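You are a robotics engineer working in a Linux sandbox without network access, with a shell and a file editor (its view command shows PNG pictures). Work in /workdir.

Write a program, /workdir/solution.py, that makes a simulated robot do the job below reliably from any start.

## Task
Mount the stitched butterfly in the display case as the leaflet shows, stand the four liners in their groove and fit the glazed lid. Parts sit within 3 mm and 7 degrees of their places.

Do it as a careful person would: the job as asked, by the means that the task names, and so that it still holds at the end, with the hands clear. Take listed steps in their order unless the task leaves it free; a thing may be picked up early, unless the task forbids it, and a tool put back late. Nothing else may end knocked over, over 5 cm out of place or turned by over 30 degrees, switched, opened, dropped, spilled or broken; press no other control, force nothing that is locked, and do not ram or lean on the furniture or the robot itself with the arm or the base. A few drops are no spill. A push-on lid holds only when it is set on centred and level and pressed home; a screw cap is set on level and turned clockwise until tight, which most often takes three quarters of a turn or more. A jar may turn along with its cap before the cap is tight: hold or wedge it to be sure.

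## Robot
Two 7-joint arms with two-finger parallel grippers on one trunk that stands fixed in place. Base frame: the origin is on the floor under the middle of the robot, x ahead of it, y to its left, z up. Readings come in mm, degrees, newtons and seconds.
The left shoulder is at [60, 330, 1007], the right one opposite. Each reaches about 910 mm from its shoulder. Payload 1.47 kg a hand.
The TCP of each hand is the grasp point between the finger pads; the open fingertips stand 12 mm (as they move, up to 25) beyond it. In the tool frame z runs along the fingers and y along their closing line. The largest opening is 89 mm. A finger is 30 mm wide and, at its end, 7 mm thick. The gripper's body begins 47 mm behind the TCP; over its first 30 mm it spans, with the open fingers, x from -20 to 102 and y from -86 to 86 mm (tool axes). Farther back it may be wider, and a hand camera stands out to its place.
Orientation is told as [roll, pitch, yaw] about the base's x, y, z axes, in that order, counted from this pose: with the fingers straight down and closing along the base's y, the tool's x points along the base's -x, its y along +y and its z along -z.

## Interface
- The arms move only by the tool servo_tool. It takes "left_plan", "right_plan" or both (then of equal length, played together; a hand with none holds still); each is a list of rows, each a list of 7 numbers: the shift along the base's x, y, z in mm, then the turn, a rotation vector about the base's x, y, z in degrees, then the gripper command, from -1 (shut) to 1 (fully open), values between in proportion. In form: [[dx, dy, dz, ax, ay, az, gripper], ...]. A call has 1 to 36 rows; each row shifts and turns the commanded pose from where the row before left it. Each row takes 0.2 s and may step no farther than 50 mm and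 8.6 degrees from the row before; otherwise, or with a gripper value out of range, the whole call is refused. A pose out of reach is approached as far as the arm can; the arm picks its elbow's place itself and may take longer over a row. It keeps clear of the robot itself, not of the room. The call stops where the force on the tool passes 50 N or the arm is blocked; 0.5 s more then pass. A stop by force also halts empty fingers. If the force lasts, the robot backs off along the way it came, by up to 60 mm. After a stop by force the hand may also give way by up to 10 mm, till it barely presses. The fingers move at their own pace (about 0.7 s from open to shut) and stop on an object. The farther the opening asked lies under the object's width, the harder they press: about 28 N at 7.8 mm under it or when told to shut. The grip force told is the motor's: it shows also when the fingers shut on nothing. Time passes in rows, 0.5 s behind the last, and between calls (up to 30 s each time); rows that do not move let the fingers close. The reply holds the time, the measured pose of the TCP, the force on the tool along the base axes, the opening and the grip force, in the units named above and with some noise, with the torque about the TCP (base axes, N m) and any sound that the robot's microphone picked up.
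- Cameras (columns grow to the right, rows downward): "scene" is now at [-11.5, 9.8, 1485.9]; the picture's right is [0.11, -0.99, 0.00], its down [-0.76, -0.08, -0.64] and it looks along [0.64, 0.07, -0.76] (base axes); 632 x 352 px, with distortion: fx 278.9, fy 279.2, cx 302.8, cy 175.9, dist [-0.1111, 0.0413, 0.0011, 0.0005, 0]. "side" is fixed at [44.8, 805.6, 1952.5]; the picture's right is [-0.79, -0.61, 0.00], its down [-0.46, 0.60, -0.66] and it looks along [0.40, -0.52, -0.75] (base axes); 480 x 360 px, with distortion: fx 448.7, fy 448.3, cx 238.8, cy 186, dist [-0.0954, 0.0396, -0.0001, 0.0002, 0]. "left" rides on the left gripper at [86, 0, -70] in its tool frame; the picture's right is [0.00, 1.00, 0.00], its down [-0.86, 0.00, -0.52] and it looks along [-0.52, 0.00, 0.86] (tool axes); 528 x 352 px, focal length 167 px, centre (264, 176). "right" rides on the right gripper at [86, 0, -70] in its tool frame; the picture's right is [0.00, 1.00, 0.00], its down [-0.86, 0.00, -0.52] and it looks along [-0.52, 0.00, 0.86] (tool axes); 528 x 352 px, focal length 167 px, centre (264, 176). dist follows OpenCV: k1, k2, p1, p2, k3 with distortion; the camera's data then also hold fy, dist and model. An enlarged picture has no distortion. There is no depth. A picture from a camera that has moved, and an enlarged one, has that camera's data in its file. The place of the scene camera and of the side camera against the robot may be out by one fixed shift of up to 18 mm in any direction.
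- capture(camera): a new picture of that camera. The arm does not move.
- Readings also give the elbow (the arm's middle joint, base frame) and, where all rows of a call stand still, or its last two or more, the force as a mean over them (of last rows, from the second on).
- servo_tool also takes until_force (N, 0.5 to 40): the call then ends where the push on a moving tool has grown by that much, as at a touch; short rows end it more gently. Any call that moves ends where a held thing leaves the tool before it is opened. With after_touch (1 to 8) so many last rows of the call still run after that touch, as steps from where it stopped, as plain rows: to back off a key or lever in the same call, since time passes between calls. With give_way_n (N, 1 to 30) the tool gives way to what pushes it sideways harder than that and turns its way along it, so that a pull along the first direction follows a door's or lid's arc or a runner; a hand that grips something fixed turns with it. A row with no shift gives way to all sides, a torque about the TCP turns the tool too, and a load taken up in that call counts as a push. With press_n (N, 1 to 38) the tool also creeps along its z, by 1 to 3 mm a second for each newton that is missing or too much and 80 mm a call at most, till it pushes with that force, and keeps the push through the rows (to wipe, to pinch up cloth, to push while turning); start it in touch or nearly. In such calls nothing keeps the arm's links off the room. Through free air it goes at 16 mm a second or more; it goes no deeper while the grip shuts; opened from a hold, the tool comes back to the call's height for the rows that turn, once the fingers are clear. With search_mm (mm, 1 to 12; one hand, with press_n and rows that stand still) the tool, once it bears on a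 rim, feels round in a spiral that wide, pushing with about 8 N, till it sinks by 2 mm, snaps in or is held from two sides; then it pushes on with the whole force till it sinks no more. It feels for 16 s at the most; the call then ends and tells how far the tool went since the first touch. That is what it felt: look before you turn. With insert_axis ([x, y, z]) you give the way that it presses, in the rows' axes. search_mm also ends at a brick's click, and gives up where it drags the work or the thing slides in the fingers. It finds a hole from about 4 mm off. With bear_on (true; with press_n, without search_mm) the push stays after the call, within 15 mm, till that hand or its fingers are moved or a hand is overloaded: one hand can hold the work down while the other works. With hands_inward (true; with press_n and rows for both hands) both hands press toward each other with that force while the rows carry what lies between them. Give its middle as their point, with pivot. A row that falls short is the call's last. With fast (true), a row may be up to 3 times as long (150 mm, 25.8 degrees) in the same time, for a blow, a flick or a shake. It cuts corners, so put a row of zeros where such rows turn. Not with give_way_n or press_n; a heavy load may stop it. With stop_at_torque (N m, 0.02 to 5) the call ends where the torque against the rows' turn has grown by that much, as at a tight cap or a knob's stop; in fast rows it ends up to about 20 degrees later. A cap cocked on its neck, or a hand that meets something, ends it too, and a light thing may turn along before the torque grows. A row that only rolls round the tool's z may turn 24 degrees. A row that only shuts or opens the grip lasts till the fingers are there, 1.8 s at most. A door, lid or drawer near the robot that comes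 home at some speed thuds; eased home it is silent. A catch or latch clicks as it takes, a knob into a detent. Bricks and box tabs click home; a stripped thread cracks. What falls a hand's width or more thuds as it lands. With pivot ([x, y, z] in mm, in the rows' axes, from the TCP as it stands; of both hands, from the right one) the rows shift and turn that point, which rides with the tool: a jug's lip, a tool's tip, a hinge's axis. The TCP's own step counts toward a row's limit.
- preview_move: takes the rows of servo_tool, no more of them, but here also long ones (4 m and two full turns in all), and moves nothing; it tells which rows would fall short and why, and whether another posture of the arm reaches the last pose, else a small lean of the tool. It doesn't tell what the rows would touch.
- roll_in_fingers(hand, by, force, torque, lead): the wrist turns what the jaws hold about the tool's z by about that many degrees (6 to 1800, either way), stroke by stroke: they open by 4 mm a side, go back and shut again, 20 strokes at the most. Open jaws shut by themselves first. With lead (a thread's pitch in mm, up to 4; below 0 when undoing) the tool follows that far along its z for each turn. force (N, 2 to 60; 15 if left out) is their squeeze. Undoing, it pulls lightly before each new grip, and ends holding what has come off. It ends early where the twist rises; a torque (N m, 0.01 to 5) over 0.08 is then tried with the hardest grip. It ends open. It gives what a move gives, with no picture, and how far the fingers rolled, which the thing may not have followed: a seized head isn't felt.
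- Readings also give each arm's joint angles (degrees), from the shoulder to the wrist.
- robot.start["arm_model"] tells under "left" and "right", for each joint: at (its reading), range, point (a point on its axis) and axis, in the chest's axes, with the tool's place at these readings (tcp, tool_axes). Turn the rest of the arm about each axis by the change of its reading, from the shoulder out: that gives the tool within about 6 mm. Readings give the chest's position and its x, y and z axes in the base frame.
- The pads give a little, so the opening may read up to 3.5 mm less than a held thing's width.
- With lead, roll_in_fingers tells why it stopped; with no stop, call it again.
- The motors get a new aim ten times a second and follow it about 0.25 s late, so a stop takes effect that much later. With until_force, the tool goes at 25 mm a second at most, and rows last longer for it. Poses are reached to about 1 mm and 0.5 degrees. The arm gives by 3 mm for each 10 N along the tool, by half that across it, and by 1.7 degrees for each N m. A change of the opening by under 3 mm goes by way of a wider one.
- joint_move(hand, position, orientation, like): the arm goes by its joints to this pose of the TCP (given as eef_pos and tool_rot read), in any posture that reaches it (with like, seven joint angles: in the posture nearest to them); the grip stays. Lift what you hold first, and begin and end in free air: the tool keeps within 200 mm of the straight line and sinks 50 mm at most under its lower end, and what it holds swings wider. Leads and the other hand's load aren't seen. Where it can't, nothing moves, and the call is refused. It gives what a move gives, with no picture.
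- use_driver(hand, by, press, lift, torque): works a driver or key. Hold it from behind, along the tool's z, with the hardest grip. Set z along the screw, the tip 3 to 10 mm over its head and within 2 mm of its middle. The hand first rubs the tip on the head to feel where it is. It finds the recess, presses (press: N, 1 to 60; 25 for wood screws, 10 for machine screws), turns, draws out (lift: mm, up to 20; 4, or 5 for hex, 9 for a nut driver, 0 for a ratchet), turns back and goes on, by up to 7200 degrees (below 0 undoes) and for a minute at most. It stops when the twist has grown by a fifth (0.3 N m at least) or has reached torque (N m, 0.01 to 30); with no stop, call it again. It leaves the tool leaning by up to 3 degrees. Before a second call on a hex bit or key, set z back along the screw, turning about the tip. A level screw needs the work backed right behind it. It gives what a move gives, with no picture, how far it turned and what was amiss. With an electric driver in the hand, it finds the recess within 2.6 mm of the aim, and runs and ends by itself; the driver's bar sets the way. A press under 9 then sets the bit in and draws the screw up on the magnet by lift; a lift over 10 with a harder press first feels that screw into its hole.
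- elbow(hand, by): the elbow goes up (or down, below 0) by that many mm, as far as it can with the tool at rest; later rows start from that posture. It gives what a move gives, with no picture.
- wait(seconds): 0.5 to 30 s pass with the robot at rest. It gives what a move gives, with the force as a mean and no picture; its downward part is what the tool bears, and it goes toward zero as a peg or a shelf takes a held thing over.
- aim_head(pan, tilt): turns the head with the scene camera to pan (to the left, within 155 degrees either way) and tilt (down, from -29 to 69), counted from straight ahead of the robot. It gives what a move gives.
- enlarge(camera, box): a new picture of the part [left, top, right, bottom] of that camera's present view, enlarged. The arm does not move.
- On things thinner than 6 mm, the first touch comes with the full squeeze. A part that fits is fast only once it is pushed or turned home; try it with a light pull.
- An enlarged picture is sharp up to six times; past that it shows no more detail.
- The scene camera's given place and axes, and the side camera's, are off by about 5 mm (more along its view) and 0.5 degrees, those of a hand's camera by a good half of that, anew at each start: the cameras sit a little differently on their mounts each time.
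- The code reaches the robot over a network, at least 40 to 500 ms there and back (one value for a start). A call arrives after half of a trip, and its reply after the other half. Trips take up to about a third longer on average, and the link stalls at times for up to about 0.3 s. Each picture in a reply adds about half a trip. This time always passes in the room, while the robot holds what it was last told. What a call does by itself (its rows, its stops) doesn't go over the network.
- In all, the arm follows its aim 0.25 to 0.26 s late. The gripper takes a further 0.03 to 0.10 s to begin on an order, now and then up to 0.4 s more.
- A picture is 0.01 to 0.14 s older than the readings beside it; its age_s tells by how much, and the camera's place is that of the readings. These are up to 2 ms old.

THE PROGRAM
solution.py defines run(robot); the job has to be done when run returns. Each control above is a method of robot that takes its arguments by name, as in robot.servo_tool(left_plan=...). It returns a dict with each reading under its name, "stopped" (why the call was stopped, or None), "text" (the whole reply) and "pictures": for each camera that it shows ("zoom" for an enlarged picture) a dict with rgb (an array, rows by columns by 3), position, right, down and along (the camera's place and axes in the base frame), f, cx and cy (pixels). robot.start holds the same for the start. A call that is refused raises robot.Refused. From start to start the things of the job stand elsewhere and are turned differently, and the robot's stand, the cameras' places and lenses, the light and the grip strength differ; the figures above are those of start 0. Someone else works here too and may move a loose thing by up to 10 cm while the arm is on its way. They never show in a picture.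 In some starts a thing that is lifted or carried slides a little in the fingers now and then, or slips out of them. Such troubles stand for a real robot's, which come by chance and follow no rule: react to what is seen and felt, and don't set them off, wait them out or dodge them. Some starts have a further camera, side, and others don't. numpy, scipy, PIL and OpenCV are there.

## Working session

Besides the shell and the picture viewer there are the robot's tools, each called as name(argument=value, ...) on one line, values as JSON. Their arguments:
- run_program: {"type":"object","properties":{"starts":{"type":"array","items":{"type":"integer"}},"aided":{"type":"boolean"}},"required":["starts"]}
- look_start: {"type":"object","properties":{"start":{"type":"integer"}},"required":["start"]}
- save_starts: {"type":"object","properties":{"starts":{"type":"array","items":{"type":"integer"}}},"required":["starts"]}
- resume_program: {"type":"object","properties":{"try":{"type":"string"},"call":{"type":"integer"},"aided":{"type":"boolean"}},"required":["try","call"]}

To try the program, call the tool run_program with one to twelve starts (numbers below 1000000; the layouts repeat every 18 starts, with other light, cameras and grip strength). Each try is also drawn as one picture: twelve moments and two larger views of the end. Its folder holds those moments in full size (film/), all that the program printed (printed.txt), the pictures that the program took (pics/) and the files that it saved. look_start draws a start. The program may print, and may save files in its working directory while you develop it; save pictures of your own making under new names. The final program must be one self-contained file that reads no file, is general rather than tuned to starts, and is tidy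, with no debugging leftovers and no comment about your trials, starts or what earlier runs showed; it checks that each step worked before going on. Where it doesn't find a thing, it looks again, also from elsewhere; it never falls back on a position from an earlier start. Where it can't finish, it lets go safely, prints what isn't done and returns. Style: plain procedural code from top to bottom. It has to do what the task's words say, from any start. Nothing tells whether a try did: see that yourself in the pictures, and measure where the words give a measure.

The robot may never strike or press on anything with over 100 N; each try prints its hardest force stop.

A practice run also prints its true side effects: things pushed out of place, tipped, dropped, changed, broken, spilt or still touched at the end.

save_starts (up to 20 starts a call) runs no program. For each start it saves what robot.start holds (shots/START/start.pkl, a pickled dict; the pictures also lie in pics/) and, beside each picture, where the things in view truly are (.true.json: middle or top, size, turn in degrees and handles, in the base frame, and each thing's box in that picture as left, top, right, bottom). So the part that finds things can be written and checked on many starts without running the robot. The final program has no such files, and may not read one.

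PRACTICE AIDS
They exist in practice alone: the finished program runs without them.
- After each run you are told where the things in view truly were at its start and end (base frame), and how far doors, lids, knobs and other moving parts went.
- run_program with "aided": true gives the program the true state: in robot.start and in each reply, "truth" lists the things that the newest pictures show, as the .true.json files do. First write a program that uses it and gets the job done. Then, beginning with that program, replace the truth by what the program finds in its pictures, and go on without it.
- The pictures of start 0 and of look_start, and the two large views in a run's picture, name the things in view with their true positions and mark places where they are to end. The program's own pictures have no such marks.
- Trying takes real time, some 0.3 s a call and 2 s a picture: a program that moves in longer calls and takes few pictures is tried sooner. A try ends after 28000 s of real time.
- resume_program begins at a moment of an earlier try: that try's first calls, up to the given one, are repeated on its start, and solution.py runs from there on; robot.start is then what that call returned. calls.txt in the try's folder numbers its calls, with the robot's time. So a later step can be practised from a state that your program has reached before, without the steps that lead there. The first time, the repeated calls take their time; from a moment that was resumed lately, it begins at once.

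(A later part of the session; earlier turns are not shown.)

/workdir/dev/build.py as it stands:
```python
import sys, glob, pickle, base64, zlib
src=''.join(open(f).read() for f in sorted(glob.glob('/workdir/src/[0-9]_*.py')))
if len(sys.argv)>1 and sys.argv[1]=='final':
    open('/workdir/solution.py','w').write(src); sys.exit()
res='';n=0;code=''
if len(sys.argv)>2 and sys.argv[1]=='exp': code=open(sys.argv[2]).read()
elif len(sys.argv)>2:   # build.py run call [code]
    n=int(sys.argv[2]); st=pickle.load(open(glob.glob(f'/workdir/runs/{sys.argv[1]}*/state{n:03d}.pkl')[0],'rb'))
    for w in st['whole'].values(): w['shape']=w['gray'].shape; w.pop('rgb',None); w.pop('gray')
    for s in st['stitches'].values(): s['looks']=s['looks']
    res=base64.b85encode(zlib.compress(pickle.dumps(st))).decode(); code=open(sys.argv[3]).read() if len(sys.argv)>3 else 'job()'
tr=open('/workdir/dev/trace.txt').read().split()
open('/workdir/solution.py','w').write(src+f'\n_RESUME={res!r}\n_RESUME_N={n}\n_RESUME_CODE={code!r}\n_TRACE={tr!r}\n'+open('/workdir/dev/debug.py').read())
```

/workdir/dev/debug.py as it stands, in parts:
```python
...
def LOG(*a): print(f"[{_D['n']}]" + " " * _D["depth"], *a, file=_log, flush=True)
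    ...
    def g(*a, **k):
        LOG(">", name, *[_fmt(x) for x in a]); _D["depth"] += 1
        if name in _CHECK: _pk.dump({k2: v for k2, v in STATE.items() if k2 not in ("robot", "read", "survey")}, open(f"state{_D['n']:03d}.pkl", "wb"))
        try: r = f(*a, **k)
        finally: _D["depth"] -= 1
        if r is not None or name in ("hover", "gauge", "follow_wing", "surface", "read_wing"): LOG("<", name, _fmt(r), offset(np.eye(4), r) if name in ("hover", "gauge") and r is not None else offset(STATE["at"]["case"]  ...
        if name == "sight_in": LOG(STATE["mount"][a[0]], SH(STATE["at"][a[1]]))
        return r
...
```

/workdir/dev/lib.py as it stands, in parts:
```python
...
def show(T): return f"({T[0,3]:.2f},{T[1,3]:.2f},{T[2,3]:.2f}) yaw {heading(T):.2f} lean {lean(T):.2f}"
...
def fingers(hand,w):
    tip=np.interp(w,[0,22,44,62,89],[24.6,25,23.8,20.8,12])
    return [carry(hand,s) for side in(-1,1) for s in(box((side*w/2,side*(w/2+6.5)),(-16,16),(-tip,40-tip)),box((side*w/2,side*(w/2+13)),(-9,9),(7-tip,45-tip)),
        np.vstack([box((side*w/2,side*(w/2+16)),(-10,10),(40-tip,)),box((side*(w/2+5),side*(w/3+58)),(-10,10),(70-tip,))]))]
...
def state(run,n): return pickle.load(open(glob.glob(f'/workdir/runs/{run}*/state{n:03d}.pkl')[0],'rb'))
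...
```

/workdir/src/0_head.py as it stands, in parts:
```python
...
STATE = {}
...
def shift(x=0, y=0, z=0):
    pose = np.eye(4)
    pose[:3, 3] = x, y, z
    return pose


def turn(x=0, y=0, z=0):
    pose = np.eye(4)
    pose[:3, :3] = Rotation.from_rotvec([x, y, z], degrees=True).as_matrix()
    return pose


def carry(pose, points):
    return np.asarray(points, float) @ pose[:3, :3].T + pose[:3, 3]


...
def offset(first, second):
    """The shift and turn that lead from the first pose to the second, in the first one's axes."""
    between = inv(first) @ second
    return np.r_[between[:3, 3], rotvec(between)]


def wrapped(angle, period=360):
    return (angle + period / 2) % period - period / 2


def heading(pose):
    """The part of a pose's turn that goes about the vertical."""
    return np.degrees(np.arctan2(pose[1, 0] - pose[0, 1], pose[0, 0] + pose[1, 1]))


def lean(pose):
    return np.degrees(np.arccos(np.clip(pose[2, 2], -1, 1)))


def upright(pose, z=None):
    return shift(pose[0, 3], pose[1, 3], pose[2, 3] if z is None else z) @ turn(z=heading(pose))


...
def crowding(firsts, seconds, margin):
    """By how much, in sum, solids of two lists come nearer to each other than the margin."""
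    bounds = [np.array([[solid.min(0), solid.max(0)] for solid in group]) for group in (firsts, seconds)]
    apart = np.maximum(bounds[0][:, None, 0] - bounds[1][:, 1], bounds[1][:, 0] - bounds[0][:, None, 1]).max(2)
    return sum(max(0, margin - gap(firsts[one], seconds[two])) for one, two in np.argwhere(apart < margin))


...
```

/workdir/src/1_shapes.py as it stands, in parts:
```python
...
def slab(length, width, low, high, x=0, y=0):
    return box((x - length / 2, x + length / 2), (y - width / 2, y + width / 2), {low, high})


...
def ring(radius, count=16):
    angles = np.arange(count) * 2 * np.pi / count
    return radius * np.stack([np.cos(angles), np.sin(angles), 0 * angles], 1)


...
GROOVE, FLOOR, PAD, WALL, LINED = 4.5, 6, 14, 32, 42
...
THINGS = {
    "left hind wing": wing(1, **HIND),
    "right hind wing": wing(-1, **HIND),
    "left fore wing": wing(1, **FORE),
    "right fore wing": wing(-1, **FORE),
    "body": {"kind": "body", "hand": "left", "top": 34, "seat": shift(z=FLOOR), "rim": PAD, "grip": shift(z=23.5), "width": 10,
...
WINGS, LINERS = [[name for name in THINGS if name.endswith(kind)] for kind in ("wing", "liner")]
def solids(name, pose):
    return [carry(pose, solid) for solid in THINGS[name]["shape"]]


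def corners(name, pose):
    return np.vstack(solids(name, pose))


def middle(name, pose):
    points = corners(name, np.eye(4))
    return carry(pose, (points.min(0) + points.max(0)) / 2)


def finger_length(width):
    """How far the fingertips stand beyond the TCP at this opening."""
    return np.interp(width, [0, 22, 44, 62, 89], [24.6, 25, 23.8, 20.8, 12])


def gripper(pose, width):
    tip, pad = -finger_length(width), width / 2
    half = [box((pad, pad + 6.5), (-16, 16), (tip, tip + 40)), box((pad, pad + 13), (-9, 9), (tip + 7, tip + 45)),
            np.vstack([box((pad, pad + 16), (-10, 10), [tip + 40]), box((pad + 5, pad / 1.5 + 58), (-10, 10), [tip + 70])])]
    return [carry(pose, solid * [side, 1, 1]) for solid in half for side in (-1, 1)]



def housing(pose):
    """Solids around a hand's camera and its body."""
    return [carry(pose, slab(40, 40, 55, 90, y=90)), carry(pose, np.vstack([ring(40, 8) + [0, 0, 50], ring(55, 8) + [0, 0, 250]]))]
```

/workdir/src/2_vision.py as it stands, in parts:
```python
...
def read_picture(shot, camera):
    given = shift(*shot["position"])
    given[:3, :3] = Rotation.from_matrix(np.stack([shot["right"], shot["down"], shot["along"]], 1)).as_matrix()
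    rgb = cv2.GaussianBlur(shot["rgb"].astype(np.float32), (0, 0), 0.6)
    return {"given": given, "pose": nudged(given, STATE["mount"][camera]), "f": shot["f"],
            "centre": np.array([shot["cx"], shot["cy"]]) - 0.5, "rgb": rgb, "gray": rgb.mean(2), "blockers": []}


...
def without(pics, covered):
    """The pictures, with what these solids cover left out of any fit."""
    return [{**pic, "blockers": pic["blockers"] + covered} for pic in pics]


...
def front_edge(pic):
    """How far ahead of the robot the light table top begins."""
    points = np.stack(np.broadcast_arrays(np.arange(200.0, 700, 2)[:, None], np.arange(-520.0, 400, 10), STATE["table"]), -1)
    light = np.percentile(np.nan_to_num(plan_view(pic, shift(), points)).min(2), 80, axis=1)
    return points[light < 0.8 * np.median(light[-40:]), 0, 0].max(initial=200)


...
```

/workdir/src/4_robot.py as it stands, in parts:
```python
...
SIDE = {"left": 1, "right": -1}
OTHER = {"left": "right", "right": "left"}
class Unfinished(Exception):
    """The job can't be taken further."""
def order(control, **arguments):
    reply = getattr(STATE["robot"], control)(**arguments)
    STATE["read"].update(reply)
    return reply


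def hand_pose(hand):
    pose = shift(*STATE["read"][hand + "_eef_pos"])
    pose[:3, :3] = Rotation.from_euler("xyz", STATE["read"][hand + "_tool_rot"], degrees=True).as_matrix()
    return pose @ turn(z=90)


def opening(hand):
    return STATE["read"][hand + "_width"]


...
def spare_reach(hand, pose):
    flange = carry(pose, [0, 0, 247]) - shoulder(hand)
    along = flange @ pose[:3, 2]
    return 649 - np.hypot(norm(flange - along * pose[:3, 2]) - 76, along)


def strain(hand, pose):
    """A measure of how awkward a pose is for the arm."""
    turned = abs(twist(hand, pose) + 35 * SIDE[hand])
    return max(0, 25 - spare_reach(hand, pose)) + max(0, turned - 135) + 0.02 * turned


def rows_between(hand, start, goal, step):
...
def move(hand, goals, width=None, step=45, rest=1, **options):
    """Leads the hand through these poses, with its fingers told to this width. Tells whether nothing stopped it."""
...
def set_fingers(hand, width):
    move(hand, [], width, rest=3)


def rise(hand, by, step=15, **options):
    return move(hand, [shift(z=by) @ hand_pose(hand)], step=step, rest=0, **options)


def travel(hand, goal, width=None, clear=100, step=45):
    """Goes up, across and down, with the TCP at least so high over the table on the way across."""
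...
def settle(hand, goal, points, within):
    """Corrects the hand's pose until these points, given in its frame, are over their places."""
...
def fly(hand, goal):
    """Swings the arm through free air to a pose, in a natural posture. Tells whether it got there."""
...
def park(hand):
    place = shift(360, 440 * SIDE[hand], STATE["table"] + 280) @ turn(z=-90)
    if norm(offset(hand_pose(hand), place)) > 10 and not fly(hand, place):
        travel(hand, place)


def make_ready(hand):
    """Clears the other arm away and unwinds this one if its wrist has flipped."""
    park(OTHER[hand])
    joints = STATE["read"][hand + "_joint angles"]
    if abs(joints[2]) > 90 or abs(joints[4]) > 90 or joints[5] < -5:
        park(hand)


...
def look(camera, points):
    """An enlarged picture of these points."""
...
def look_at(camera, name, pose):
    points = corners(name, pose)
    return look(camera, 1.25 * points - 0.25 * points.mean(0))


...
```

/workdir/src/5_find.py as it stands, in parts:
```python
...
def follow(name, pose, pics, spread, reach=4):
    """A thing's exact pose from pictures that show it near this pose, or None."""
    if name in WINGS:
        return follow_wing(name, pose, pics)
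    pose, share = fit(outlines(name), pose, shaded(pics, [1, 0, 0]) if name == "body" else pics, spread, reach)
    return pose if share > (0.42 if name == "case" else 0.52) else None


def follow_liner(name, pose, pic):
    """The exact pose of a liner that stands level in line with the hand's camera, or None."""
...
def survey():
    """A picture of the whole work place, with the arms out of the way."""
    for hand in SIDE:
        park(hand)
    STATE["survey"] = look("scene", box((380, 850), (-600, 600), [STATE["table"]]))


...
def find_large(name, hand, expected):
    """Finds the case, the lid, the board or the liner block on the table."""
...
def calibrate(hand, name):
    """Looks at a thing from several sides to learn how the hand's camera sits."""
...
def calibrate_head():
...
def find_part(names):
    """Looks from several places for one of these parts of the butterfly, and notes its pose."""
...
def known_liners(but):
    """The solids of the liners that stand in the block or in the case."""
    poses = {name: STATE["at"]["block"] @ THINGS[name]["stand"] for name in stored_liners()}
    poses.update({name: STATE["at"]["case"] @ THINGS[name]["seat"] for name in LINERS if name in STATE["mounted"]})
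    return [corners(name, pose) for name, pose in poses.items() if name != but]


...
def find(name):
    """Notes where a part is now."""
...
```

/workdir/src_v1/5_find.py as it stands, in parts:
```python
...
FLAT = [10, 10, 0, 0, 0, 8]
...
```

```bash
cd /workdir/src; rm 6_job.py; cat > 6_hold.py <<'EOF'


# ---------------------------------------------------------------- taking hold; a grip is a hand's pose in a thing's frame and a width

def holding(tips, width):
    """The hand's pose whose fingertips lie at this pose when they hold something so wide."""
    return tips @ shift(z=finger_length(width))


def both_ways(tips, width):
    return [(holding(tips, width) @ turn(z=angle), width) for angle in (0, 180)]


def easiest(hands, grips, poses):
    """Of these hands and grips, the pair that suits all of a thing's poses best."""
    return min(product(hands, grips), key=lambda pair: sum(strain(pair[0], pose @ pair[1][0]) for pose in poses))


def close_on(hand, goal, width):
    """Leads the open fingers straight in to a pose and shuts them. Tells whether they hold something so wide."""
    move(hand, [goal], step=4, until_force=5)
    if norm(offset(hand_pose(hand), goal)[:3]) < 3.5:
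        set_fingers(hand, width - 9)
        if abs(opening(hand) - width + 0.5) < 3:
            return True
        set_fingers(hand, width + 10)
    move(hand, [hand_pose(hand) @ shift(z=30)], step=10, rest=0)
    return False


def held_at(hand, pose, grip):
    """Where a thing from this pose lies in a hand's frame, now that the fingers have centred it."""
    return shift(0, *(inv(hand_pose(hand)) @ pose @ grip)[1:3, 3]) @ inv(grip)


def take_hold(name, hand, grip, width, usual=True):
    """Closes the hand on a thing, after a last look at it if it stands as usual. Tells whether it holds it."""
    pose = STATE["at"][name]
    make_ready(hand)
    if not travel(hand, pose @ grip @ shift(z=20 if usual else 55), width + 13):
        park(hand)
        return False
    if usual:
        pose = follow(name, pose, [look_at(hand, name, pose)], [10, 5, 0, 5, 0, 4] if name in LINERS else FLAT, 6)
        if pose is None:
            return False
        STATE["at"][name] = pose
    settle(hand, pose @ grip @ shift(z=16 if usual else 25), [[0, 0, -25]], 1.2)
    return close_on(hand, pose @ grip, width)


def grasps(name, hand):
    move(hand, [], rest=1)
    return opening(hand) > max(STATE["width"][hand], 0) + 2.5


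def skin(solid):
    """Points along the edges of a convex solid."""
    edges = {tuple(sorted(pair)) for face in ConvexHull(solid).simplices for pair in combinations(face, 2)}
    return np.vstack([np.linspace(solid[one], solid[two], int(norm(solid[one] - solid[two]) / 1.5) + 2) for one, two in edges])


def pinches(name):
    """The places where fingers from above get a firm hold on a thing as it lies: a cost, the tips' frame and the width."""
    pose, found = STATE["at"][name], []
    points = np.unique(np.vstack([skin(solid) for solid in THINGS[name]["shape"]]).round(1), axis=0)
    closings = [turn(y=90)] + [turn(z=angle) for angle in range(0, 180, 15 if name in WINGS else 90)]
    for frame in [closing @ turn(x=pitch) for closing in closings for pitch in range(0, 360, 15)]:
        if lean(pose @ frame) > 40:
            continue
        x, y, z = carry(inv(frame), points).T
        centre = middle(name, inv(frame))
        for across, depth in product(np.arange(y.min() - 10, y.max() + 10, 8 if name in LINERS else 3), (4.7, 7, 11, 16, 23)):
            tip = z[np.abs(y - across) < 16].max() - depth
            within = np.minimum(16 - np.abs(y - across), z - tip)
            low, high = x[within > -2].min(), x[within > -2].max()
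            sides = [np.c_[y, z, within][(within > 2.5) & (np.abs(x - end) < 0.5)] for end in (low, high)]
            if high - low > 70 or min(map(len, sides)) == 0:
                continue
            skew = norm(sides[0][:, None, :2] - sides[1][:, :2], axis=2).min() / (high - low)
            firm = min(min(side[:, 2].max(), 6) + 0.25 * min(norm(np.ptp(side[:, :2], axis=0)), 12) for side in sides)
            if skew < 0.3:
                found.append((9 - firm + 10 * skew + abs(across - centre[1]) / 25, frame @ shift((low + high) / 2, across, tip), high - low))
    return found


def surroundings(name):
    """The solids of all that stands around a thing."""
    at = STATE["at"]
    around = [carry(at["case"], slab(190, 160, 0, PAD))] + known_liners(name)
    return around + [solid for other in at if other != name and other not in LINERS for solid in solids(other, at[other])]


def hand_solids(pose, width):
    return gripper(pose, width + 13) + gripper(pose, width)[:2] + housing(pose)


def relays(name, first):
    """The series of grips by which a thing can go from hand to hand, from this grip to its usual one."""
    thing = THINGS[name]
    for between, last in product([[]] + [[grip] for grip in both_ways(*thing["heel"])], both_ways(thing["grip"], thing["width"])):
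        series = [first, *between, last]
        if all(crowding(hand_solids(*one), hand_solids(*two), 2) + crowding(housing(one[0]), housing(two[0]), 25) == 0
               for one, two in zip(series, series[1:])):
            yield series


def plan_pick(name):
    """The hand that picks up a thing which doesn't stand as usual, and the grips that lead to the one for mounting it."""
    thing, pose, around = THINGS[name], STATE["at"][name], surroundings(name)
    seat, options, plans = STATE["at"]["case"] @ thing["seat"], [], []
    for cost, tips, width in [(-2, thing["grip"], thing["width"])] + (pinches(name) if "heel" in thing else []):
        for grip in both_ways(tips, width):
            hand = pose @ grip[0]
            spare = np.vstack(hand_solids(hand, width))[:, 2].min() - STATE["table"]
            if spare > 0.5 and lean(hand) < 42:
                again = sum(norm(offset(grip[0], earlier)) < 12 for earlier in STATE["tried"].get(name, []))
                options.append((cost + (lean(hand) / 20) ** 2 + max(0, 2.5 - spare) + 4 * again, tips is thing["grip"], grip))
    for cost, usual, grip in sorted(options, key=lambda option: option[0]):
        if plans and cost > min(plan[0] for plan in plans):
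            break
        cost += 4 * crowding(hand_solids(pose @ grip[0], grip[1]), around, 2)
        if plans and cost > min(plan[0] for plan in plans):
            continue
        for series, hand in product([[grip]] if usual else list(relays(name, grip)), SIDE):
            last = hand if len(series) % 2 else OTHER[hand]
            effort = strain(hand, pose @ grip[0]) + strain(last, seat @ series[-1][0]) + 3 * (last != thing["hand"])
            plans.append((cost + 2.5 * (len(series) - 1) + effort / 3, hand, series))
    if not plans:
        raise Unfinished("the " + name + " lies where the fingers can't get hold of it")
    return min(plans, key=lambda plan: plan[0])[1:]


def hand_over(name, giver, held, grip, width):
    """Passes a thing to the other hand, over the table. Gives its pose in that hand's frame, or None."""
    taker = OTHER[giver]
    own, other = inv(held)[:3, 2], grip[:3, 2]
    pose = shift(STATE["edge"] + 130, 0, STATE["table"] + 180)
    pose[:3, :3] = Rotation.align_vectors([[0, SIDE[giver], 0], [0, 0, 1]], [own - other, own + other + 0.1 * grip[:3, 1]],
                                          weights=[np.inf, 1])[0].as_matrix()
    pose = pose @ shift(*-carry(grip, [0, 0, -25]))
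    set_fingers(taker, width + 13)
    if not (fly(giver, pose @ inv(held)) and grasps(name, giver) and fly(taker, pose @ grip @ shift(z=70))):
        return None
    pose = hand_pose(giver) @ held
    move(taker, [pose @ grip @ shift(z=30)], step=10)
    pics = [look_at(hand, name, pose) for hand in SIDE]
    seen = follow(name, pose, without(pics, [solid for pic in pics for solid in pic["blockers"]]), [2, 2, 2, 3, 3, 3], 2.5)
    STATE["at"][name] = pose = pose if seen is None else seen
    settle(taker, pose @ grip @ shift(z=24), [[0, 0, -25]], 1)
    if not close_on(taker, pose @ grip, width):
        return None
    held = held_at(taker, pose, grip)
    set_fingers(giver, opening(giver) + 10)
    move(giver, [hand_pose(giver) @ shift(z=30), hand_pose(giver) @ shift(z=90)], step=15)
    park(giver)
    return held


def pick_up(name):
    """Lifts a part and gets it into its usual grip. Gives the hand and the part's pose in its frame, or None twice."""
    thing, pose = THINGS[name], STATE["at"][name]
    usual = lean(pose) < 12 and name not in STATE["tried"]
    if usual:
        hand, *series = easiest([thing["hand"]], both_ways(thing["grip"], thing["width"]), [pose, STATE["at"]["case"] @ thing["seat"]])
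    else:
        hand, series = plan_pick(name)
    if not take_hold(name, hand, *series[0], usual):
        STATE["tried"].setdefault(name, []).append(series[0][0])
        return None, None
    held = held_at(hand, STATE["at"][name], series[0][0])
    move(hand, [hand_pose(hand) @ shift(z=14)], step=3, rest=0)
    if not usual:
        rise(hand, 50)
    for grip in series[1:]:
        passed = hand_over(name, hand, held, *grip) if grasps(name, hand) else None
        if passed is None:
            STATE["tried"].setdefault(name, []).append(series[0][0])
            park(OTHER[hand])
            set_down(name, hand, held)
            return None, None
        hand, held = OTHER[hand], passed
    if len(series) > 1:
        park(hand)
    return hand, held


def set_down(name, hand, held):
    """Lays what a hand may still hold back where it came from, and opens the hand."""
    if grasps(name, hand):
        if lean(hand_pose(hand)) > 20:
            park(hand)
        home = STATE["home"][name]
        goal = min([upright(home @ inv(held)) @ turn(z=angle) for angle in (0, 180)],
                   key=lambda pose: lean(home @ inv(held)) * strain(hand, pose) + norm(offset(pose, home @ inv(held))[3:]))
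        goal = shift(*middle(name, home) - middle(name, goal @ held)) @ goal
        above = STATE["table"] + 50 - corners(name, goal @ held)[:, 2].min()
        travel(hand, shift(z=above) @ goal, clear=goal[2, 3] + above - STATE["table"], step=15)
        rise(hand, -52, 4, until_force=4)
    STATE["at"][name] = hand_pose(hand) @ held
    STATE["tried"].setdefault(name, [])
    set_fingers(hand, opening(hand) + 8)
    rise(hand, 45, 8)
EOF
cat > 7_job.py <<'EOF'


# ---------------------------------------------------------------- making room

def feel(hand, spot, force, within):
    """Lowers the shut fingers onto a spot, given as a pose. Gives how much higher they met something, or None."""
    goal = holding(spot, 0)
    travel(hand, shift(z=within + 2) @ goal, 0, clear=goal[2, 3] + within + 2 - STATE["table"])
    if move(hand, [shift(z=-within - force / 2) @ goal], step=2, until_force=force):
        return None
    return hand_pose(hand)[2, 3] + 0.3 - goal[2, 3]


def measure_table():
    """Learns the table's height by touching the lid."""
    for _ in range(3):
        lid = find_large("lid", "right", np.array([STATE["edge"] + 150, -350]))
        spots = [lid @ shift(0, side * 75.5, THINGS["lid"]["top"]) @ turn(z=angle) for side in (-1, 1) for angle in (0, 180)]
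        higher = feel("right", min(spots, key=lambda spot: strain("right", spot)), 4, 12)
        rise("right", 40)
        if higher is not None and abs(higher) < 10:
            STATE["table"] = lid[2, 3] + higher
            return
    raise Unfinished("the lid isn't to be felt")


def near(pose, goal, within):
    return norm(pose[:2, 3] - goal[:2, 3]) < within and abs(wrapped(heading(pose) - heading(goal), 180)) < within / 2


def slide(name, hands, grips, way):
    """Drags a thing along the table through these poses, and looks whether it got there."""
    for _ in range(5):
        pose = STATE["at"][name]
        if near(pose, way[-1], 10):
            return
        goals = [goal @ turn(z=180 * round((heading(pose) - heading(goal)) / 180)) for goal in way]
        hand, (grip, width) = easiest(hands, grips, [pose, goals[-1]])
        if take_hold(name, hand, grip, width):
            pose = STATE["at"][name]
            held = inv(hand_pose(hand)) @ pose
            move(hand, [upright(goal, pose[2, 3]) @ inv(held) for goal in goals], step=5, until_force=15)
            STATE["at"][name] = pose = upright(hand_pose(hand) @ held, pose[2, 3])
            set_fingers(hand, width + 8)
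            rise(hand, 45)
            pose = follow(name, pose, [look_at(hand, name, pose)], FLAT, 6)
            if pose is not None:
                STATE["at"][name] = pose
                continue
        find_large(name, hand, STATE["at"][name][:3, 3])
    raise Unfinished("the " + name + " can't be slid")


def wall_grips(height, angles, width=10):
    """Grips on the walls of the case or the lid; the angle 0 stands for the front wall."""
    return [grip for angle in angles for along in (-50, 0, 50) for grip in both_ways(
        turn(z=angle) @ shift(along, width / 2 - (95 if angle % 180 else 80), height) @ turn(z=90), width)]


def work_place(case, block):
    """A place for the case, nearer to the robot, where the hands reach all of it."""
    place = shift(-45, min(0, block[1, 3] - case[1, 3]) - 8) @ case
    while place[0, 3] > STATE["edge"] + 98 and min(
            spare_reach(thing["hand"], holding(place @ thing["seat"] @ thing["grip"], thing["width"]))
            for thing in THINGS.values() if "seat" in thing) < 40:
        place = shift(-5) @ place
    return place


def fetch_case(hands):
    place = STATE["place"]
    grips = wall_grips(22, [0], 16.5 if "near liner" in STATE["mounted"] else 10)
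    slide("case", hands, grips, [shift(STATE["at"]["case"][0, 3] - place[0, 3] - 10) @ place, place])


def make_room():
    """Slides the lid and the liner block to the right and draws the case forward."""
    survey()
    STATE["edge"] = front_edge(STATE["survey"])
    measure_table()
    calibrate("right", "lid")
    case = find_large("case", "right", np.array([STATE["edge"] + 280, 0]))
    block = find_large("block", "right", carry(case, [0, -170, 0]))
    lid = STATE["at"]["lid"]
    STATE["home"], STATE["place"] = {"case": case, "block": block}, work_place(case, block)
    nearer = min(0, corners("case", case)[:, 0].min() - corners("block", block)[:, 0].max() - 14)
    aside = shift(nearer, corners("case", STATE["place"])[:, 1].min() - corners("block", block)[:, 1].max() - 25) @ block
    room = corners("block", aside)[:, 1].min() - corners("lid", lid)[:, 1].max()
    slide("lid", ["right"], wall_grips(19, (0, 90, 180, 270), 9), [shift(min(0, STATE["edge"] + 125 - lid[0, 3]), min(0, room - 30)) @ lid])
    slide("block", ["right"], both_ways(shift(0, -18, 30) @ turn(z=90), 6), [shift(nearer) @ block, aside])
    fetch_case(["right"])
    calibrate("left", "case")
    calibrate_head()


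def find_parts():
    """Finds the board and the parts of the butterfly, and learns the wings' stitching."""
    find_large("board", "left", carry(STATE["at"]["case"], [-250, 0, 0]))
    for group in (WINGS[:2], WINGS[:2], WINGS[2:], WINGS[2:], ["body"]):
        find_part([name for name in group if name not in STATE["at"]])


# ---------------------------------------------------------------- mounting

def watch(name, hand, pose, spread):
    """Looks at a thing at the case, and at the case, and notes where they are. Tells whether both were seen."""
    case = STATE["at"]["case"]
    head = [look("scene", carry(case, ring(135) + [0, 0, 30]))] if name == "lid" else []
    if spread == "liner":
        pose = follow_liner(name, pose, look_at(hand, name, pose))
    elif spread:
        pose = follow(name, pose, [look_at(hand, name, pose)] + head, spread, 2.5 if name in LINERS else 10)
    if pose is None:
        return False
    STATE["at"][name] = pose
    case = follow("case", case, without([look_at(hand, "case", case)] + head, solids(name, pose)), FLAT, 6)
    if case is None:
        return False
    STATE["at"]["case"] = case
    return True


def hover(name, hand, held, spot):
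    """Brings the held thing over a spot in the case. Gives its pose in the hand's frame, or None if it or the case is lost."""
    for _ in range(4):
        travel(hand, shift(z=8) @ STATE["at"]["case"] @ spot @ inv(held), clear=50 - held[2, 3], step=20)
        spread = [6] * 6 if THINGS[name]["kind"] in ("wing", "lid") else None
        if not grasps(name, hand) or not watch(name, hand, hand_pose(hand) @ held, spread):
            return None
        held = inv(hand_pose(hand)) @ STATE["at"][name]
        if np.abs(offset(shift(z=8) @ STATE["at"]["case"] @ spot, STATE["at"][name])).max() < 3.5:
            return held
    return None


def gauge(name, hand, held, spot):
    """Stands the held thing on a level spot in the case, which shows how it sits in the fingers."""
    held = hover(name, hand, held, spot)
    if held is None:
        return None
    settle(hand, shift(z=8) @ STATE["at"]["case"] @ spot @ inv(held), [held[:3, 3]], 1)
    if rise(hand, -20, 2, until_force=8) or not grasps(name, hand):
        return None
    pose = upright(hand_pose(hand) @ held, STATE["table"] + spot[2, 3])
    if not watch(name, hand, pose, "liner" if name in LINERS else None):
        return None
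    held = inv(hand_pose(hand)) @ STATE["at"][name]
    rise(hand, THINGS[name]["rim"] - spot[2, 3] + 3)
    return held


def insert(name, hand, held):
    """Lowers the held thing into its seat. Tells whether it went in."""
    thing = THINGS[name]
    seat, short = thing["seat"], 3 if name == "body" else 0
    inward = -np.sign(np.r_[seat[:2, 3], 0]) * (name in LINERS)
    entry = shift(*1.5 * inward) @ upright(seat, thing["rim"])
    for attempt in range(4):
        if name in LINERS:
            held = gauge(name, hand, held, shift(*-8.25 * inward) @ upright(seat, WALL))
        elif name == "body":
            held = gauge(name, hand, held, shift(0, -13, PAD))
        else:
            held = hover(name, hand, held, entry)
        if held is None:
            return False
        case = STATE["at"]["case"]
        settle(hand, shift(z=2) @ case @ entry @ inv(held), carry(held, thing["foot"]), 0.4 if thing["rim"] == PAD else 0.6)
        if name not in LINERS or (rise(hand, PAD + 4 - thing["rim"], 2, until_force=5) and move(
                hand, [case @ shift(*-0.7 * inward) @ upright(seat, PAD + 3) @ inv(held)], step=1)):
            floor = (case @ seat @ inv(held))[2, 3]
            rise(hand, floor + 1.5 * short - 4 - hand_pose(hand)[2, 3], 1.5, until_force=20)
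            if hand_pose(hand)[2, 3] > floor + short + 2.5 and name not in LINERS:
                move(hand, [], rest=5, press_n=12, search_mm=2 + attempt)
            if hand_pose(hand)[2, 3] < floor + short + 2.5:
                return True
        rise(hand, (case @ entry @ inv(held))[2, 3] + 8 - hand_pose(hand)[2, 3])
    return False


def press_home(name, hand):
    """Presses on a thing's top with shut fingers. Tells whether the top is at the right height."""
    thing, heights = THINGS[name], []
    for x, y in ((0, 75.5), (-90.5, 0), (90.5, 0), (0, -75.5)) if name == "lid" else ((0, 0),):
        spot = upright(hand_pose(hand))
        spot[:3, 3] = carry(STATE["at"]["case"] @ thing["seat"], [x, y, thing["top"]])
        heights.append(feel(hand, spot, 15, 9))
    rise(hand, 35)
    return all(higher is not None and abs(higher) < 2 for higher in heights)


def in_place(name):
    error = offset(STATE["at"]["case"] @ THINGS[name]["seat"], STATE["at"][name])
    return norm(error[:3]) < 2.5 and norm(error[3:]) < 5


def is_seated(name, hand):
    """Looks whether a thing that was let go sits in its place."""
    spread = {"liner": [0, 2, 0, 0, 0, 2], "body": [3, 3, 0, 0, 3, 3]}.get(THINGS[name]["kind"], [3] * 6)
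    return watch(name, hand, STATE["at"]["case"] @ THINGS[name]["seat"], spread) and in_place(name)


def mount(name):
    """Puts a part into its place in the case."""
    thing = THINGS[name]
    for attempt in range(7):
        if attempt or name not in STATE["home"]:
            find(name)
        if in_place(name):
            break
        hand, held = pick_up(name)
        if held is None:
            continue
        if insert(name, hand, held):
            STATE["at"][name] = hand_pose(hand) @ held
            STATE["tried"].setdefault(name, [])
            set_fingers(hand, thing["width"] + 5)
            rise(hand, 35, 7)
            if (name in WINGS and is_seated(name, hand)) or (press_home(name, hand) and is_seated(name, hand)):
                break
        else:
            rise(hand, 20)
            set_down(name, hand, held)
            find_large("case", hand, STATE["place"][:3, 3])
            if not near(STATE["at"]["case"], STATE["place"], 25):
                fetch_case(SIDE)
    else:
        raise Unfinished("the " + name + " doesn't go in")
    STATE["mounted"].append(name)


def push(name, hand, tips, goal):
    """Pushes a thing along the table with two spread fingers, whose tips touch it at this pose in its frame."""
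    pose, grip = STATE["at"][name], holding(tips, 70)
    make_ready(hand)
    travel(hand, pose @ grip @ shift(0, -8, 65), 70)
    if move(hand, [pose @ grip @ shift(0, -8, 0)], step=5, until_force=8):
        move(hand, [pose @ grip, upright(goal, pose[2, 3]) @ grip], step=5, until_force=20)
        STATE["at"][name] = upright(hand_pose(hand) @ inv(grip), pose[2, 3])
    move(hand, [hand_pose(hand) @ shift(0, -8, 0), hand_pose(hand) @ shift(0, -8, 65)], step=15)


def put_back():
    home = STATE["home"]
    push("case", "right", shift(0, -80 - 16, 6), home["case"])
    find_large("block", "right", STATE["at"]["block"][:3, 3])
    push("block", "right", shift(95 + 16, 0, 4) @ turn(z=90), home["block"])
    find_large("block", "right", STATE["at"]["block"][:3, 3])
    park("right")


def begin(robot):
    STATE.update(robot=robot, read=dict(robot.start), table=740.0, calibrated=[], at={}, mounted=[], stitches={}, tried={},
                 mount={camera: np.zeros(6) for camera in ("left", "right", "scene")}, width={hand: 89 for hand in SIDE})
    STATE["whole"] = {hand: read_picture(robot.start["pictures"][hand], hand) for hand in SIDE}
    STATE["wrist"] = {hand: inv(hand_pose(hand)) @ STATE["whole"][hand]["given"] for hand in SIDE}
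    order("aim_head", pan=0, tilt=50)
    STATE["whole"]["scene"] = read_picture(order("capture", camera="scene")["pictures"]["scene"], "scene")


def run(robot):
    begin(robot)
    try:
        make_room()
        find_parts()
        job()
    except Unfinished as reason:
        print("Not done:", reason)


def job():
    for name in [*WINGS, "body", *LINERS, "lid"]:
        if name not in STATE["mounted"]:
            mount(name)
    put_back()
EOF
cd ../dev; echo "make_room find_parts find_large slide take_hold calibrate calibrate_head mount find_part identify_body identify_wing recognise_wing find_loose_liner find_loose_lid plan_pick hand_over pick_up set_down hover gauge insert press_home is_seated put_back push feel measure_table" > trace.txt
cat > p1.py <<'EOF'
from lib import *
import time
st=state('015_start45',[int(f[-7:-4]) for f in sorted(glob.glob('/workdir/runs/015_start45/state*.pkl'))][1]); STATE.update(st); STATE['tried']={}
print({k:show(v) for k,v in STATE['at'].items()},STATE['edge'])
def rest(name,R,x,y):
    T=shift(x,y,0)@R; return shift(z=740-corners(name,T)[:,2].min())@T
def stable(name):
    P=corners(name,np.eye(4)); H=ConvexHull(P); c=middle(name,np.eye(4)); c[2]=THINGS[name]['top']*0.7 if name in WINGS else c[2]; out=[]
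    for eq in np.unique(H.equations.round(3),axis=0):
        R=np.eye(4); R[:3,:3]=Rotation.align_vectors([[0,0,-1]],[eq[:3]])[0].as_matrix(); Q=carry(R,P); low=Q[Q[:,2]<Q[:,2].min()+0.1,:2].astype(np.float32)
        if len(low)>2 and cv2.pointPolygonTest(cv2.convexHull(low),tuple(map(float,carry(R,c)[:2])),True)>0.3: out.append(R)
    return out
if __name__=='__main__':
  for name in ['left hind wing','left fore wing','body','far liner','left liner']:
    for R in stable(name):
        if name in LINERS and abs(R[2,0])>.5: continue
        STATE['at'][name]=T=rest(name,turn(z=30)@R,620,120); t=time.time()
        try:
            hand,series=plan_pick(name); g=series[0][0]@shift(z=-finger_length(series[0][1]))
            print(name,round(lean(T)),'->',hand,len(series),'lean',round(lean(T@g)),'tips',g[:3,3].round(1),'x',g[:3,0].round(2),'z',g[:3,2].round(2),'w',round(series[0][1],1),round(time.time()-t,1))
        except Unfinished as e: print(name,round(lean(T)),e)
        del STATE['at'][name]
EOF
python3 p1.py
```

```text
{'lid': '(467.76,-516.87,739.90) yaw -93.81 lean 0.00', 'case': '(560.68,-70.33,739.90) yaw -87.63 lean 0.00', 'block': '(458.10,-288.51,739.90) yaw -88.71 lean 0.00'} 366.0
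left hind wing 90 -> left 2 lean 10 tips [ -9.   0. -10.] x [-0. -1.  0.] z [ 1. -0.  0.] w 5.0 9.5
left hind wing 51 -> left 3 lean 19 tips [ 6.2 -1.   6. ] x [-0.26 -0.97  0.  ] z [ 0.68 -0.18  0.71] w 58.5 5.6
left hind wing 46 -> left 3 lean 8 tips [-13.3  -7.2  18.9] x [ 0.26 -0.97  0.  ] z [0.68 0.18 0.71] w 49.3 2.8
left hind wing 90 -> right 2 lean 2 tips [ -1.9 -22.5  16. ] x [ 0.  0. -1.] z [ 0.26 -0.97  0.  ] w 6.0 6.5
left hind wing 26 -> right 1 lean 26 tips [-0.9  5.2 11.5] x [ 0.99 -0.15  0.  ] z [0. 0. 1.] w 35 3.8
left hind wing 0 -> left 1 lean 0 tips [-0.9  5.2 11.5] x [ 0.99 -0.15  0.  ] z [0. 0. 1.] w 35 8.5
left hind wing 180 -> right 2 lean 15 tips [ 1.6 -0.   3.4] x [-0. -1.  0.] z [ 0.26 -0.   -0.97] w 5.0 7.5
left hind wing 28 -> left 3 lean 14 tips [-1.5  2.1 12.5] x [-0.97  0.26  0.  ] z [-0.07 -0.25  0.97] w 35.6 7.0
left hind wing 59 -> right 2 lean 32 tips [ -5.3 -26.5  16. ] x [-0. -0.  1.] z [-1. -0. -0.] w 6.0 6.4
left fore wing 63 -> left 2 lean 27 tips [ 20.1 -25.5  23. ] x [-0.  0.  1.] z [0.87 0.5  0.  ] w 6.0 8.2
left fore wing 57 -> left 3 lean 11 tips [-0.4 -1.  12.3] x [-0.87  0.5   0.  ] z [0.43 0.75 0.5 ] w 66.3 12.8
left fore wing 45 -> left 3 lean 21 tips [-2.4 -4.5 26. ] x [-0.87  0.5   0.  ] z [0.35 0.61 0.71] w 66.3 4.3
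left fore wing 0 -> left 1 lean 0 tips [ 0.2 -2.7 20.5] x [-0.67 -0.74  0.  ] z [0. 0. 1.] w 37.5 2.9
left fore wing 180 -> left 2 lean 0 tips [ 0.   1.5 16. ] x [1. 0. 0.] z [ 0. -0. -1.] w 20.0 11.2
left fore wing 60 -> right 2 lean 30 tips [ 27.4 -16.5  23. ] x [ 0.  0. -1.] z [-0.5  -0.87 -0.  ] w 6.0 8.0
left fore wing 63 -> right 2 lean 28 tips [-24.1  20.9  23. ] x [ 0.  0. -1.] z [-0.71 -0.71 -0.  ] w 6.0 7.5
body 87 -> right 2 lean 12 tips [ 1.3 -0.  -1.1] x [-0. -1.  0.] z [ 0.97 -0.    0.26] w 19.8 2.5
body 48 -> left 3 lean 3 tips [ 0.   0.3 31.1] x [-1.  0. -0.] z [0.   0.71 0.71] w 10.0 9.0
body 0 -> left 1 lean 0 tips [ 0.   0.  23.5] x [-1.  0.  0.] z [0. 0. 1.] w 10 5.2
body 55 -> left 3 lean 5 tips [ 0.   1.7 32.6] x [-1.  0.  0.] z [ 0.   -0.87  0.5 ] w 9.2 9.2
body 87 -> left 2 lean 3 tips [ 0.7 -0.   1.9] x [-0. -1. -0.] z [-1.  0. -0.] w 19.8 2.7
far liner 90 -> left 2 lean 0 tips [38.5 -1.7 18.5] x [-0. -0.  1.] z [-0.  1. -0.] w 37.0 2.1
far liner 0 -> left 1 lean 0 tips [ 0.  0. 28.] x [-0. -1.  0.] z [0. 0. 1.] w 6 1.2
far liner 180 -> left 2 lean 0 tips [ 1.5 -0.   7. ] x [-0. -1.  0.] z [ 0. -0. -1.] w 6.0 14.1
far liner 90 -> left 2 lean 0 tips [41.5  1.7 18.5] x [ 0.  0. -1.] z [ 0. -1.  0.] w 37.0 2.2
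left liner 90 -> left 2 lean 0 tips [41.  -1.7 18.5] x [-0. -0.  1.] z [-0.  1. -0.] w 37.0 1.6
left liner 0 -> left 1 lean 0 tips [ 0.  0. 28.] x [-0. -1.  0.] z [0. 0. 1.] w 6 0.8
left liner 180 -> left 2 lean 0 tips [-1.  0.  7.] x [-0. -1.  0.] z [ 0. -0. -1.] w 6.0 14.0
left liner 90 -> left 2 lean 0 tips [39.   1.7 18.5] x [ 0.  0. -1.] z [ 0. -1.  0.] w 37.0 1.5
```

```bash
cd /workdir/dev; cat > dropper.py <<'EOF'
STATE.setdefault("tried", {})
DROPS = {}
_hover = hover
def hover(name, hand, held, spot):
    if name not in DROPS: return _hover(name, hand, held, spot)
    frac = DROPS.pop(name)
    a = hand_pose(hand); a[2, 3] = STATE["table"] + 50 - held[2, 3]
    b = STATE["at"]["case"] @ spot @ inv(held); b[2, 3] = a[2, 3]
    move(hand, [a], step=20, rest=0)
    rows = rows_between(hand, a, b, 20); k = int(frac * len(rows))
    g = lambda w: float(np.clip(w / 44.5 - 1, -1, 1))
    order("servo_tool", **{hand + "_plan": [[*map(float, r), g(THINGS[name]["width"] + (14 if i >= k else -9))] for i, r in enumerate(rows[:k + 5])][:36]})
    set_fingers(hand, STATE["width"][hand])
    LOG("DROP", name, round(frac, 2))
    return None
EOF
(cat dropper.py; cat <<'EOF'
DROPS.update({"far liner": 0.35})
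mount("far liner")
EOF
) > e5.py; ls ../runs/015_start45/state*; python3 build.py 015_start45 $(ls ../runs/015_start45/state* | sed -n 2p | sed -E 's/.*state0*([0-9]+).pkl/\1/') e5.py; head -3 ../runs/015_start45/calls.txt
```

```text
../runs/015_start45/state002.pkl
../runs/015_start45/state066.pkl
../runs/015_start45/state089.pkl
../runs/015_start45/state110.pkl
../runs/015_start45/state136.pkl
../runs/015_start45/state158.pkl
../runs/015_start45/state189.pkl
../runs/015_start45/state222.pkl
../runs/015_start45/state250.pkl
../runs/015_start45/state277.pkl
../runs/015_start45/state302.pkl
../runs/015_start45/state330.pkl
1 1.3 s aim_head
2 1.4 s capture
3 5.0 s joint_move
```

resume_program(try="015_start45", call=66, aided=true)

```text
start 45: the program ran to its end; ended at 212 s after 51 calls; force stops 0; side effects: none; picture: runs/017_start45/film.png
truly, at the start (base frame, mm): display case middle [625.0, -63.0, 756.0], turned -88.0 degrees; hind wing middle [449.0, 141.0, 755.0], turned -91.0 degrees; fore wing middle [612.0, 134.0, 753.0], turned 3.0 degrees; hind wing middle [452.0, 273.0, 755.0], turned -91.0 degrees; fore wing middle [544.0, 256.0, 759.0], turned -91.0 degrees; butterfly body middle [454.0, 207.0, 763.0], turned -91.0 degrees; long liner middle [510.0, -35.0, 763.0], turned -89.0 degrees; long liner middle [474.0, -36.0, 763.0], turned -89.0 degrees; short liner middle [438.0, -36.0, 763.0], turned -89.0 degrees; short liner middle [402.0, -37.0, 763.0], turned -89.0 degrees; glazed lid middle [467.0, -296.0, 754.0], turned -93.0 degrees; wing board middle [497.0, 206.0, 747.0], turned -91.0 degrees; liner block middle [456.0, -36.0, 747.0], turned -89.0 degrees; embroidery hoop middle [704.0, 238.0, 744.0], turned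 -20.0 degrees; lint roller middle [660.0, 460.0, 766.0], turned -85.0 degrees
truly, at the end (base frame, mm): display case middle [560.0, -70.0, 756.0], turned -88.0 degrees; hind wing middle [449.0, 141.0, 755.0], turned -91.0 degrees; fore wing middle [612.0, 134.0, 753.0], turned 3.0 degrees; hind wing middle [452.0, 273.0, 755.0], turned -91.0 degrees; fore wing middle [544.0, 256.0, 759.0], turned -91.0 degrees; butterfly body middle [454.0, 207.0, 763.0], turned -91.0 degrees; long liner middle [626.0, -68.0, 763.0], turned 92.0 degrees; long liner middle [475.0, -288.0, 763.0], turned -88.0 degrees; short liner middle [439.0, -291.0, 763.0], turned -89.0 degrees; short liner middle [403.0, -290.0, 763.0], turned -89.0 degrees; glazed lid middle [467.0, -517.0, 754.0], turned -94.0 degrees; butterfly leaflet middle [830.0, -35.0, 873.0], turned -90.0 degrees; liner block middle [457.0, -289.0, 747.0], turned -88.0 degrees; wing board middle [497.0, 206.0, 747.0], turned -91.0 degrees; embroidery hoop middle [704.0, 238.0, 744.0], turned -20.0 degrees; lint roller middle [660.0, 460.0, 766.0], turned -85.0 degrees
calls 117 real 162 sim 211.2 mounted 1
```

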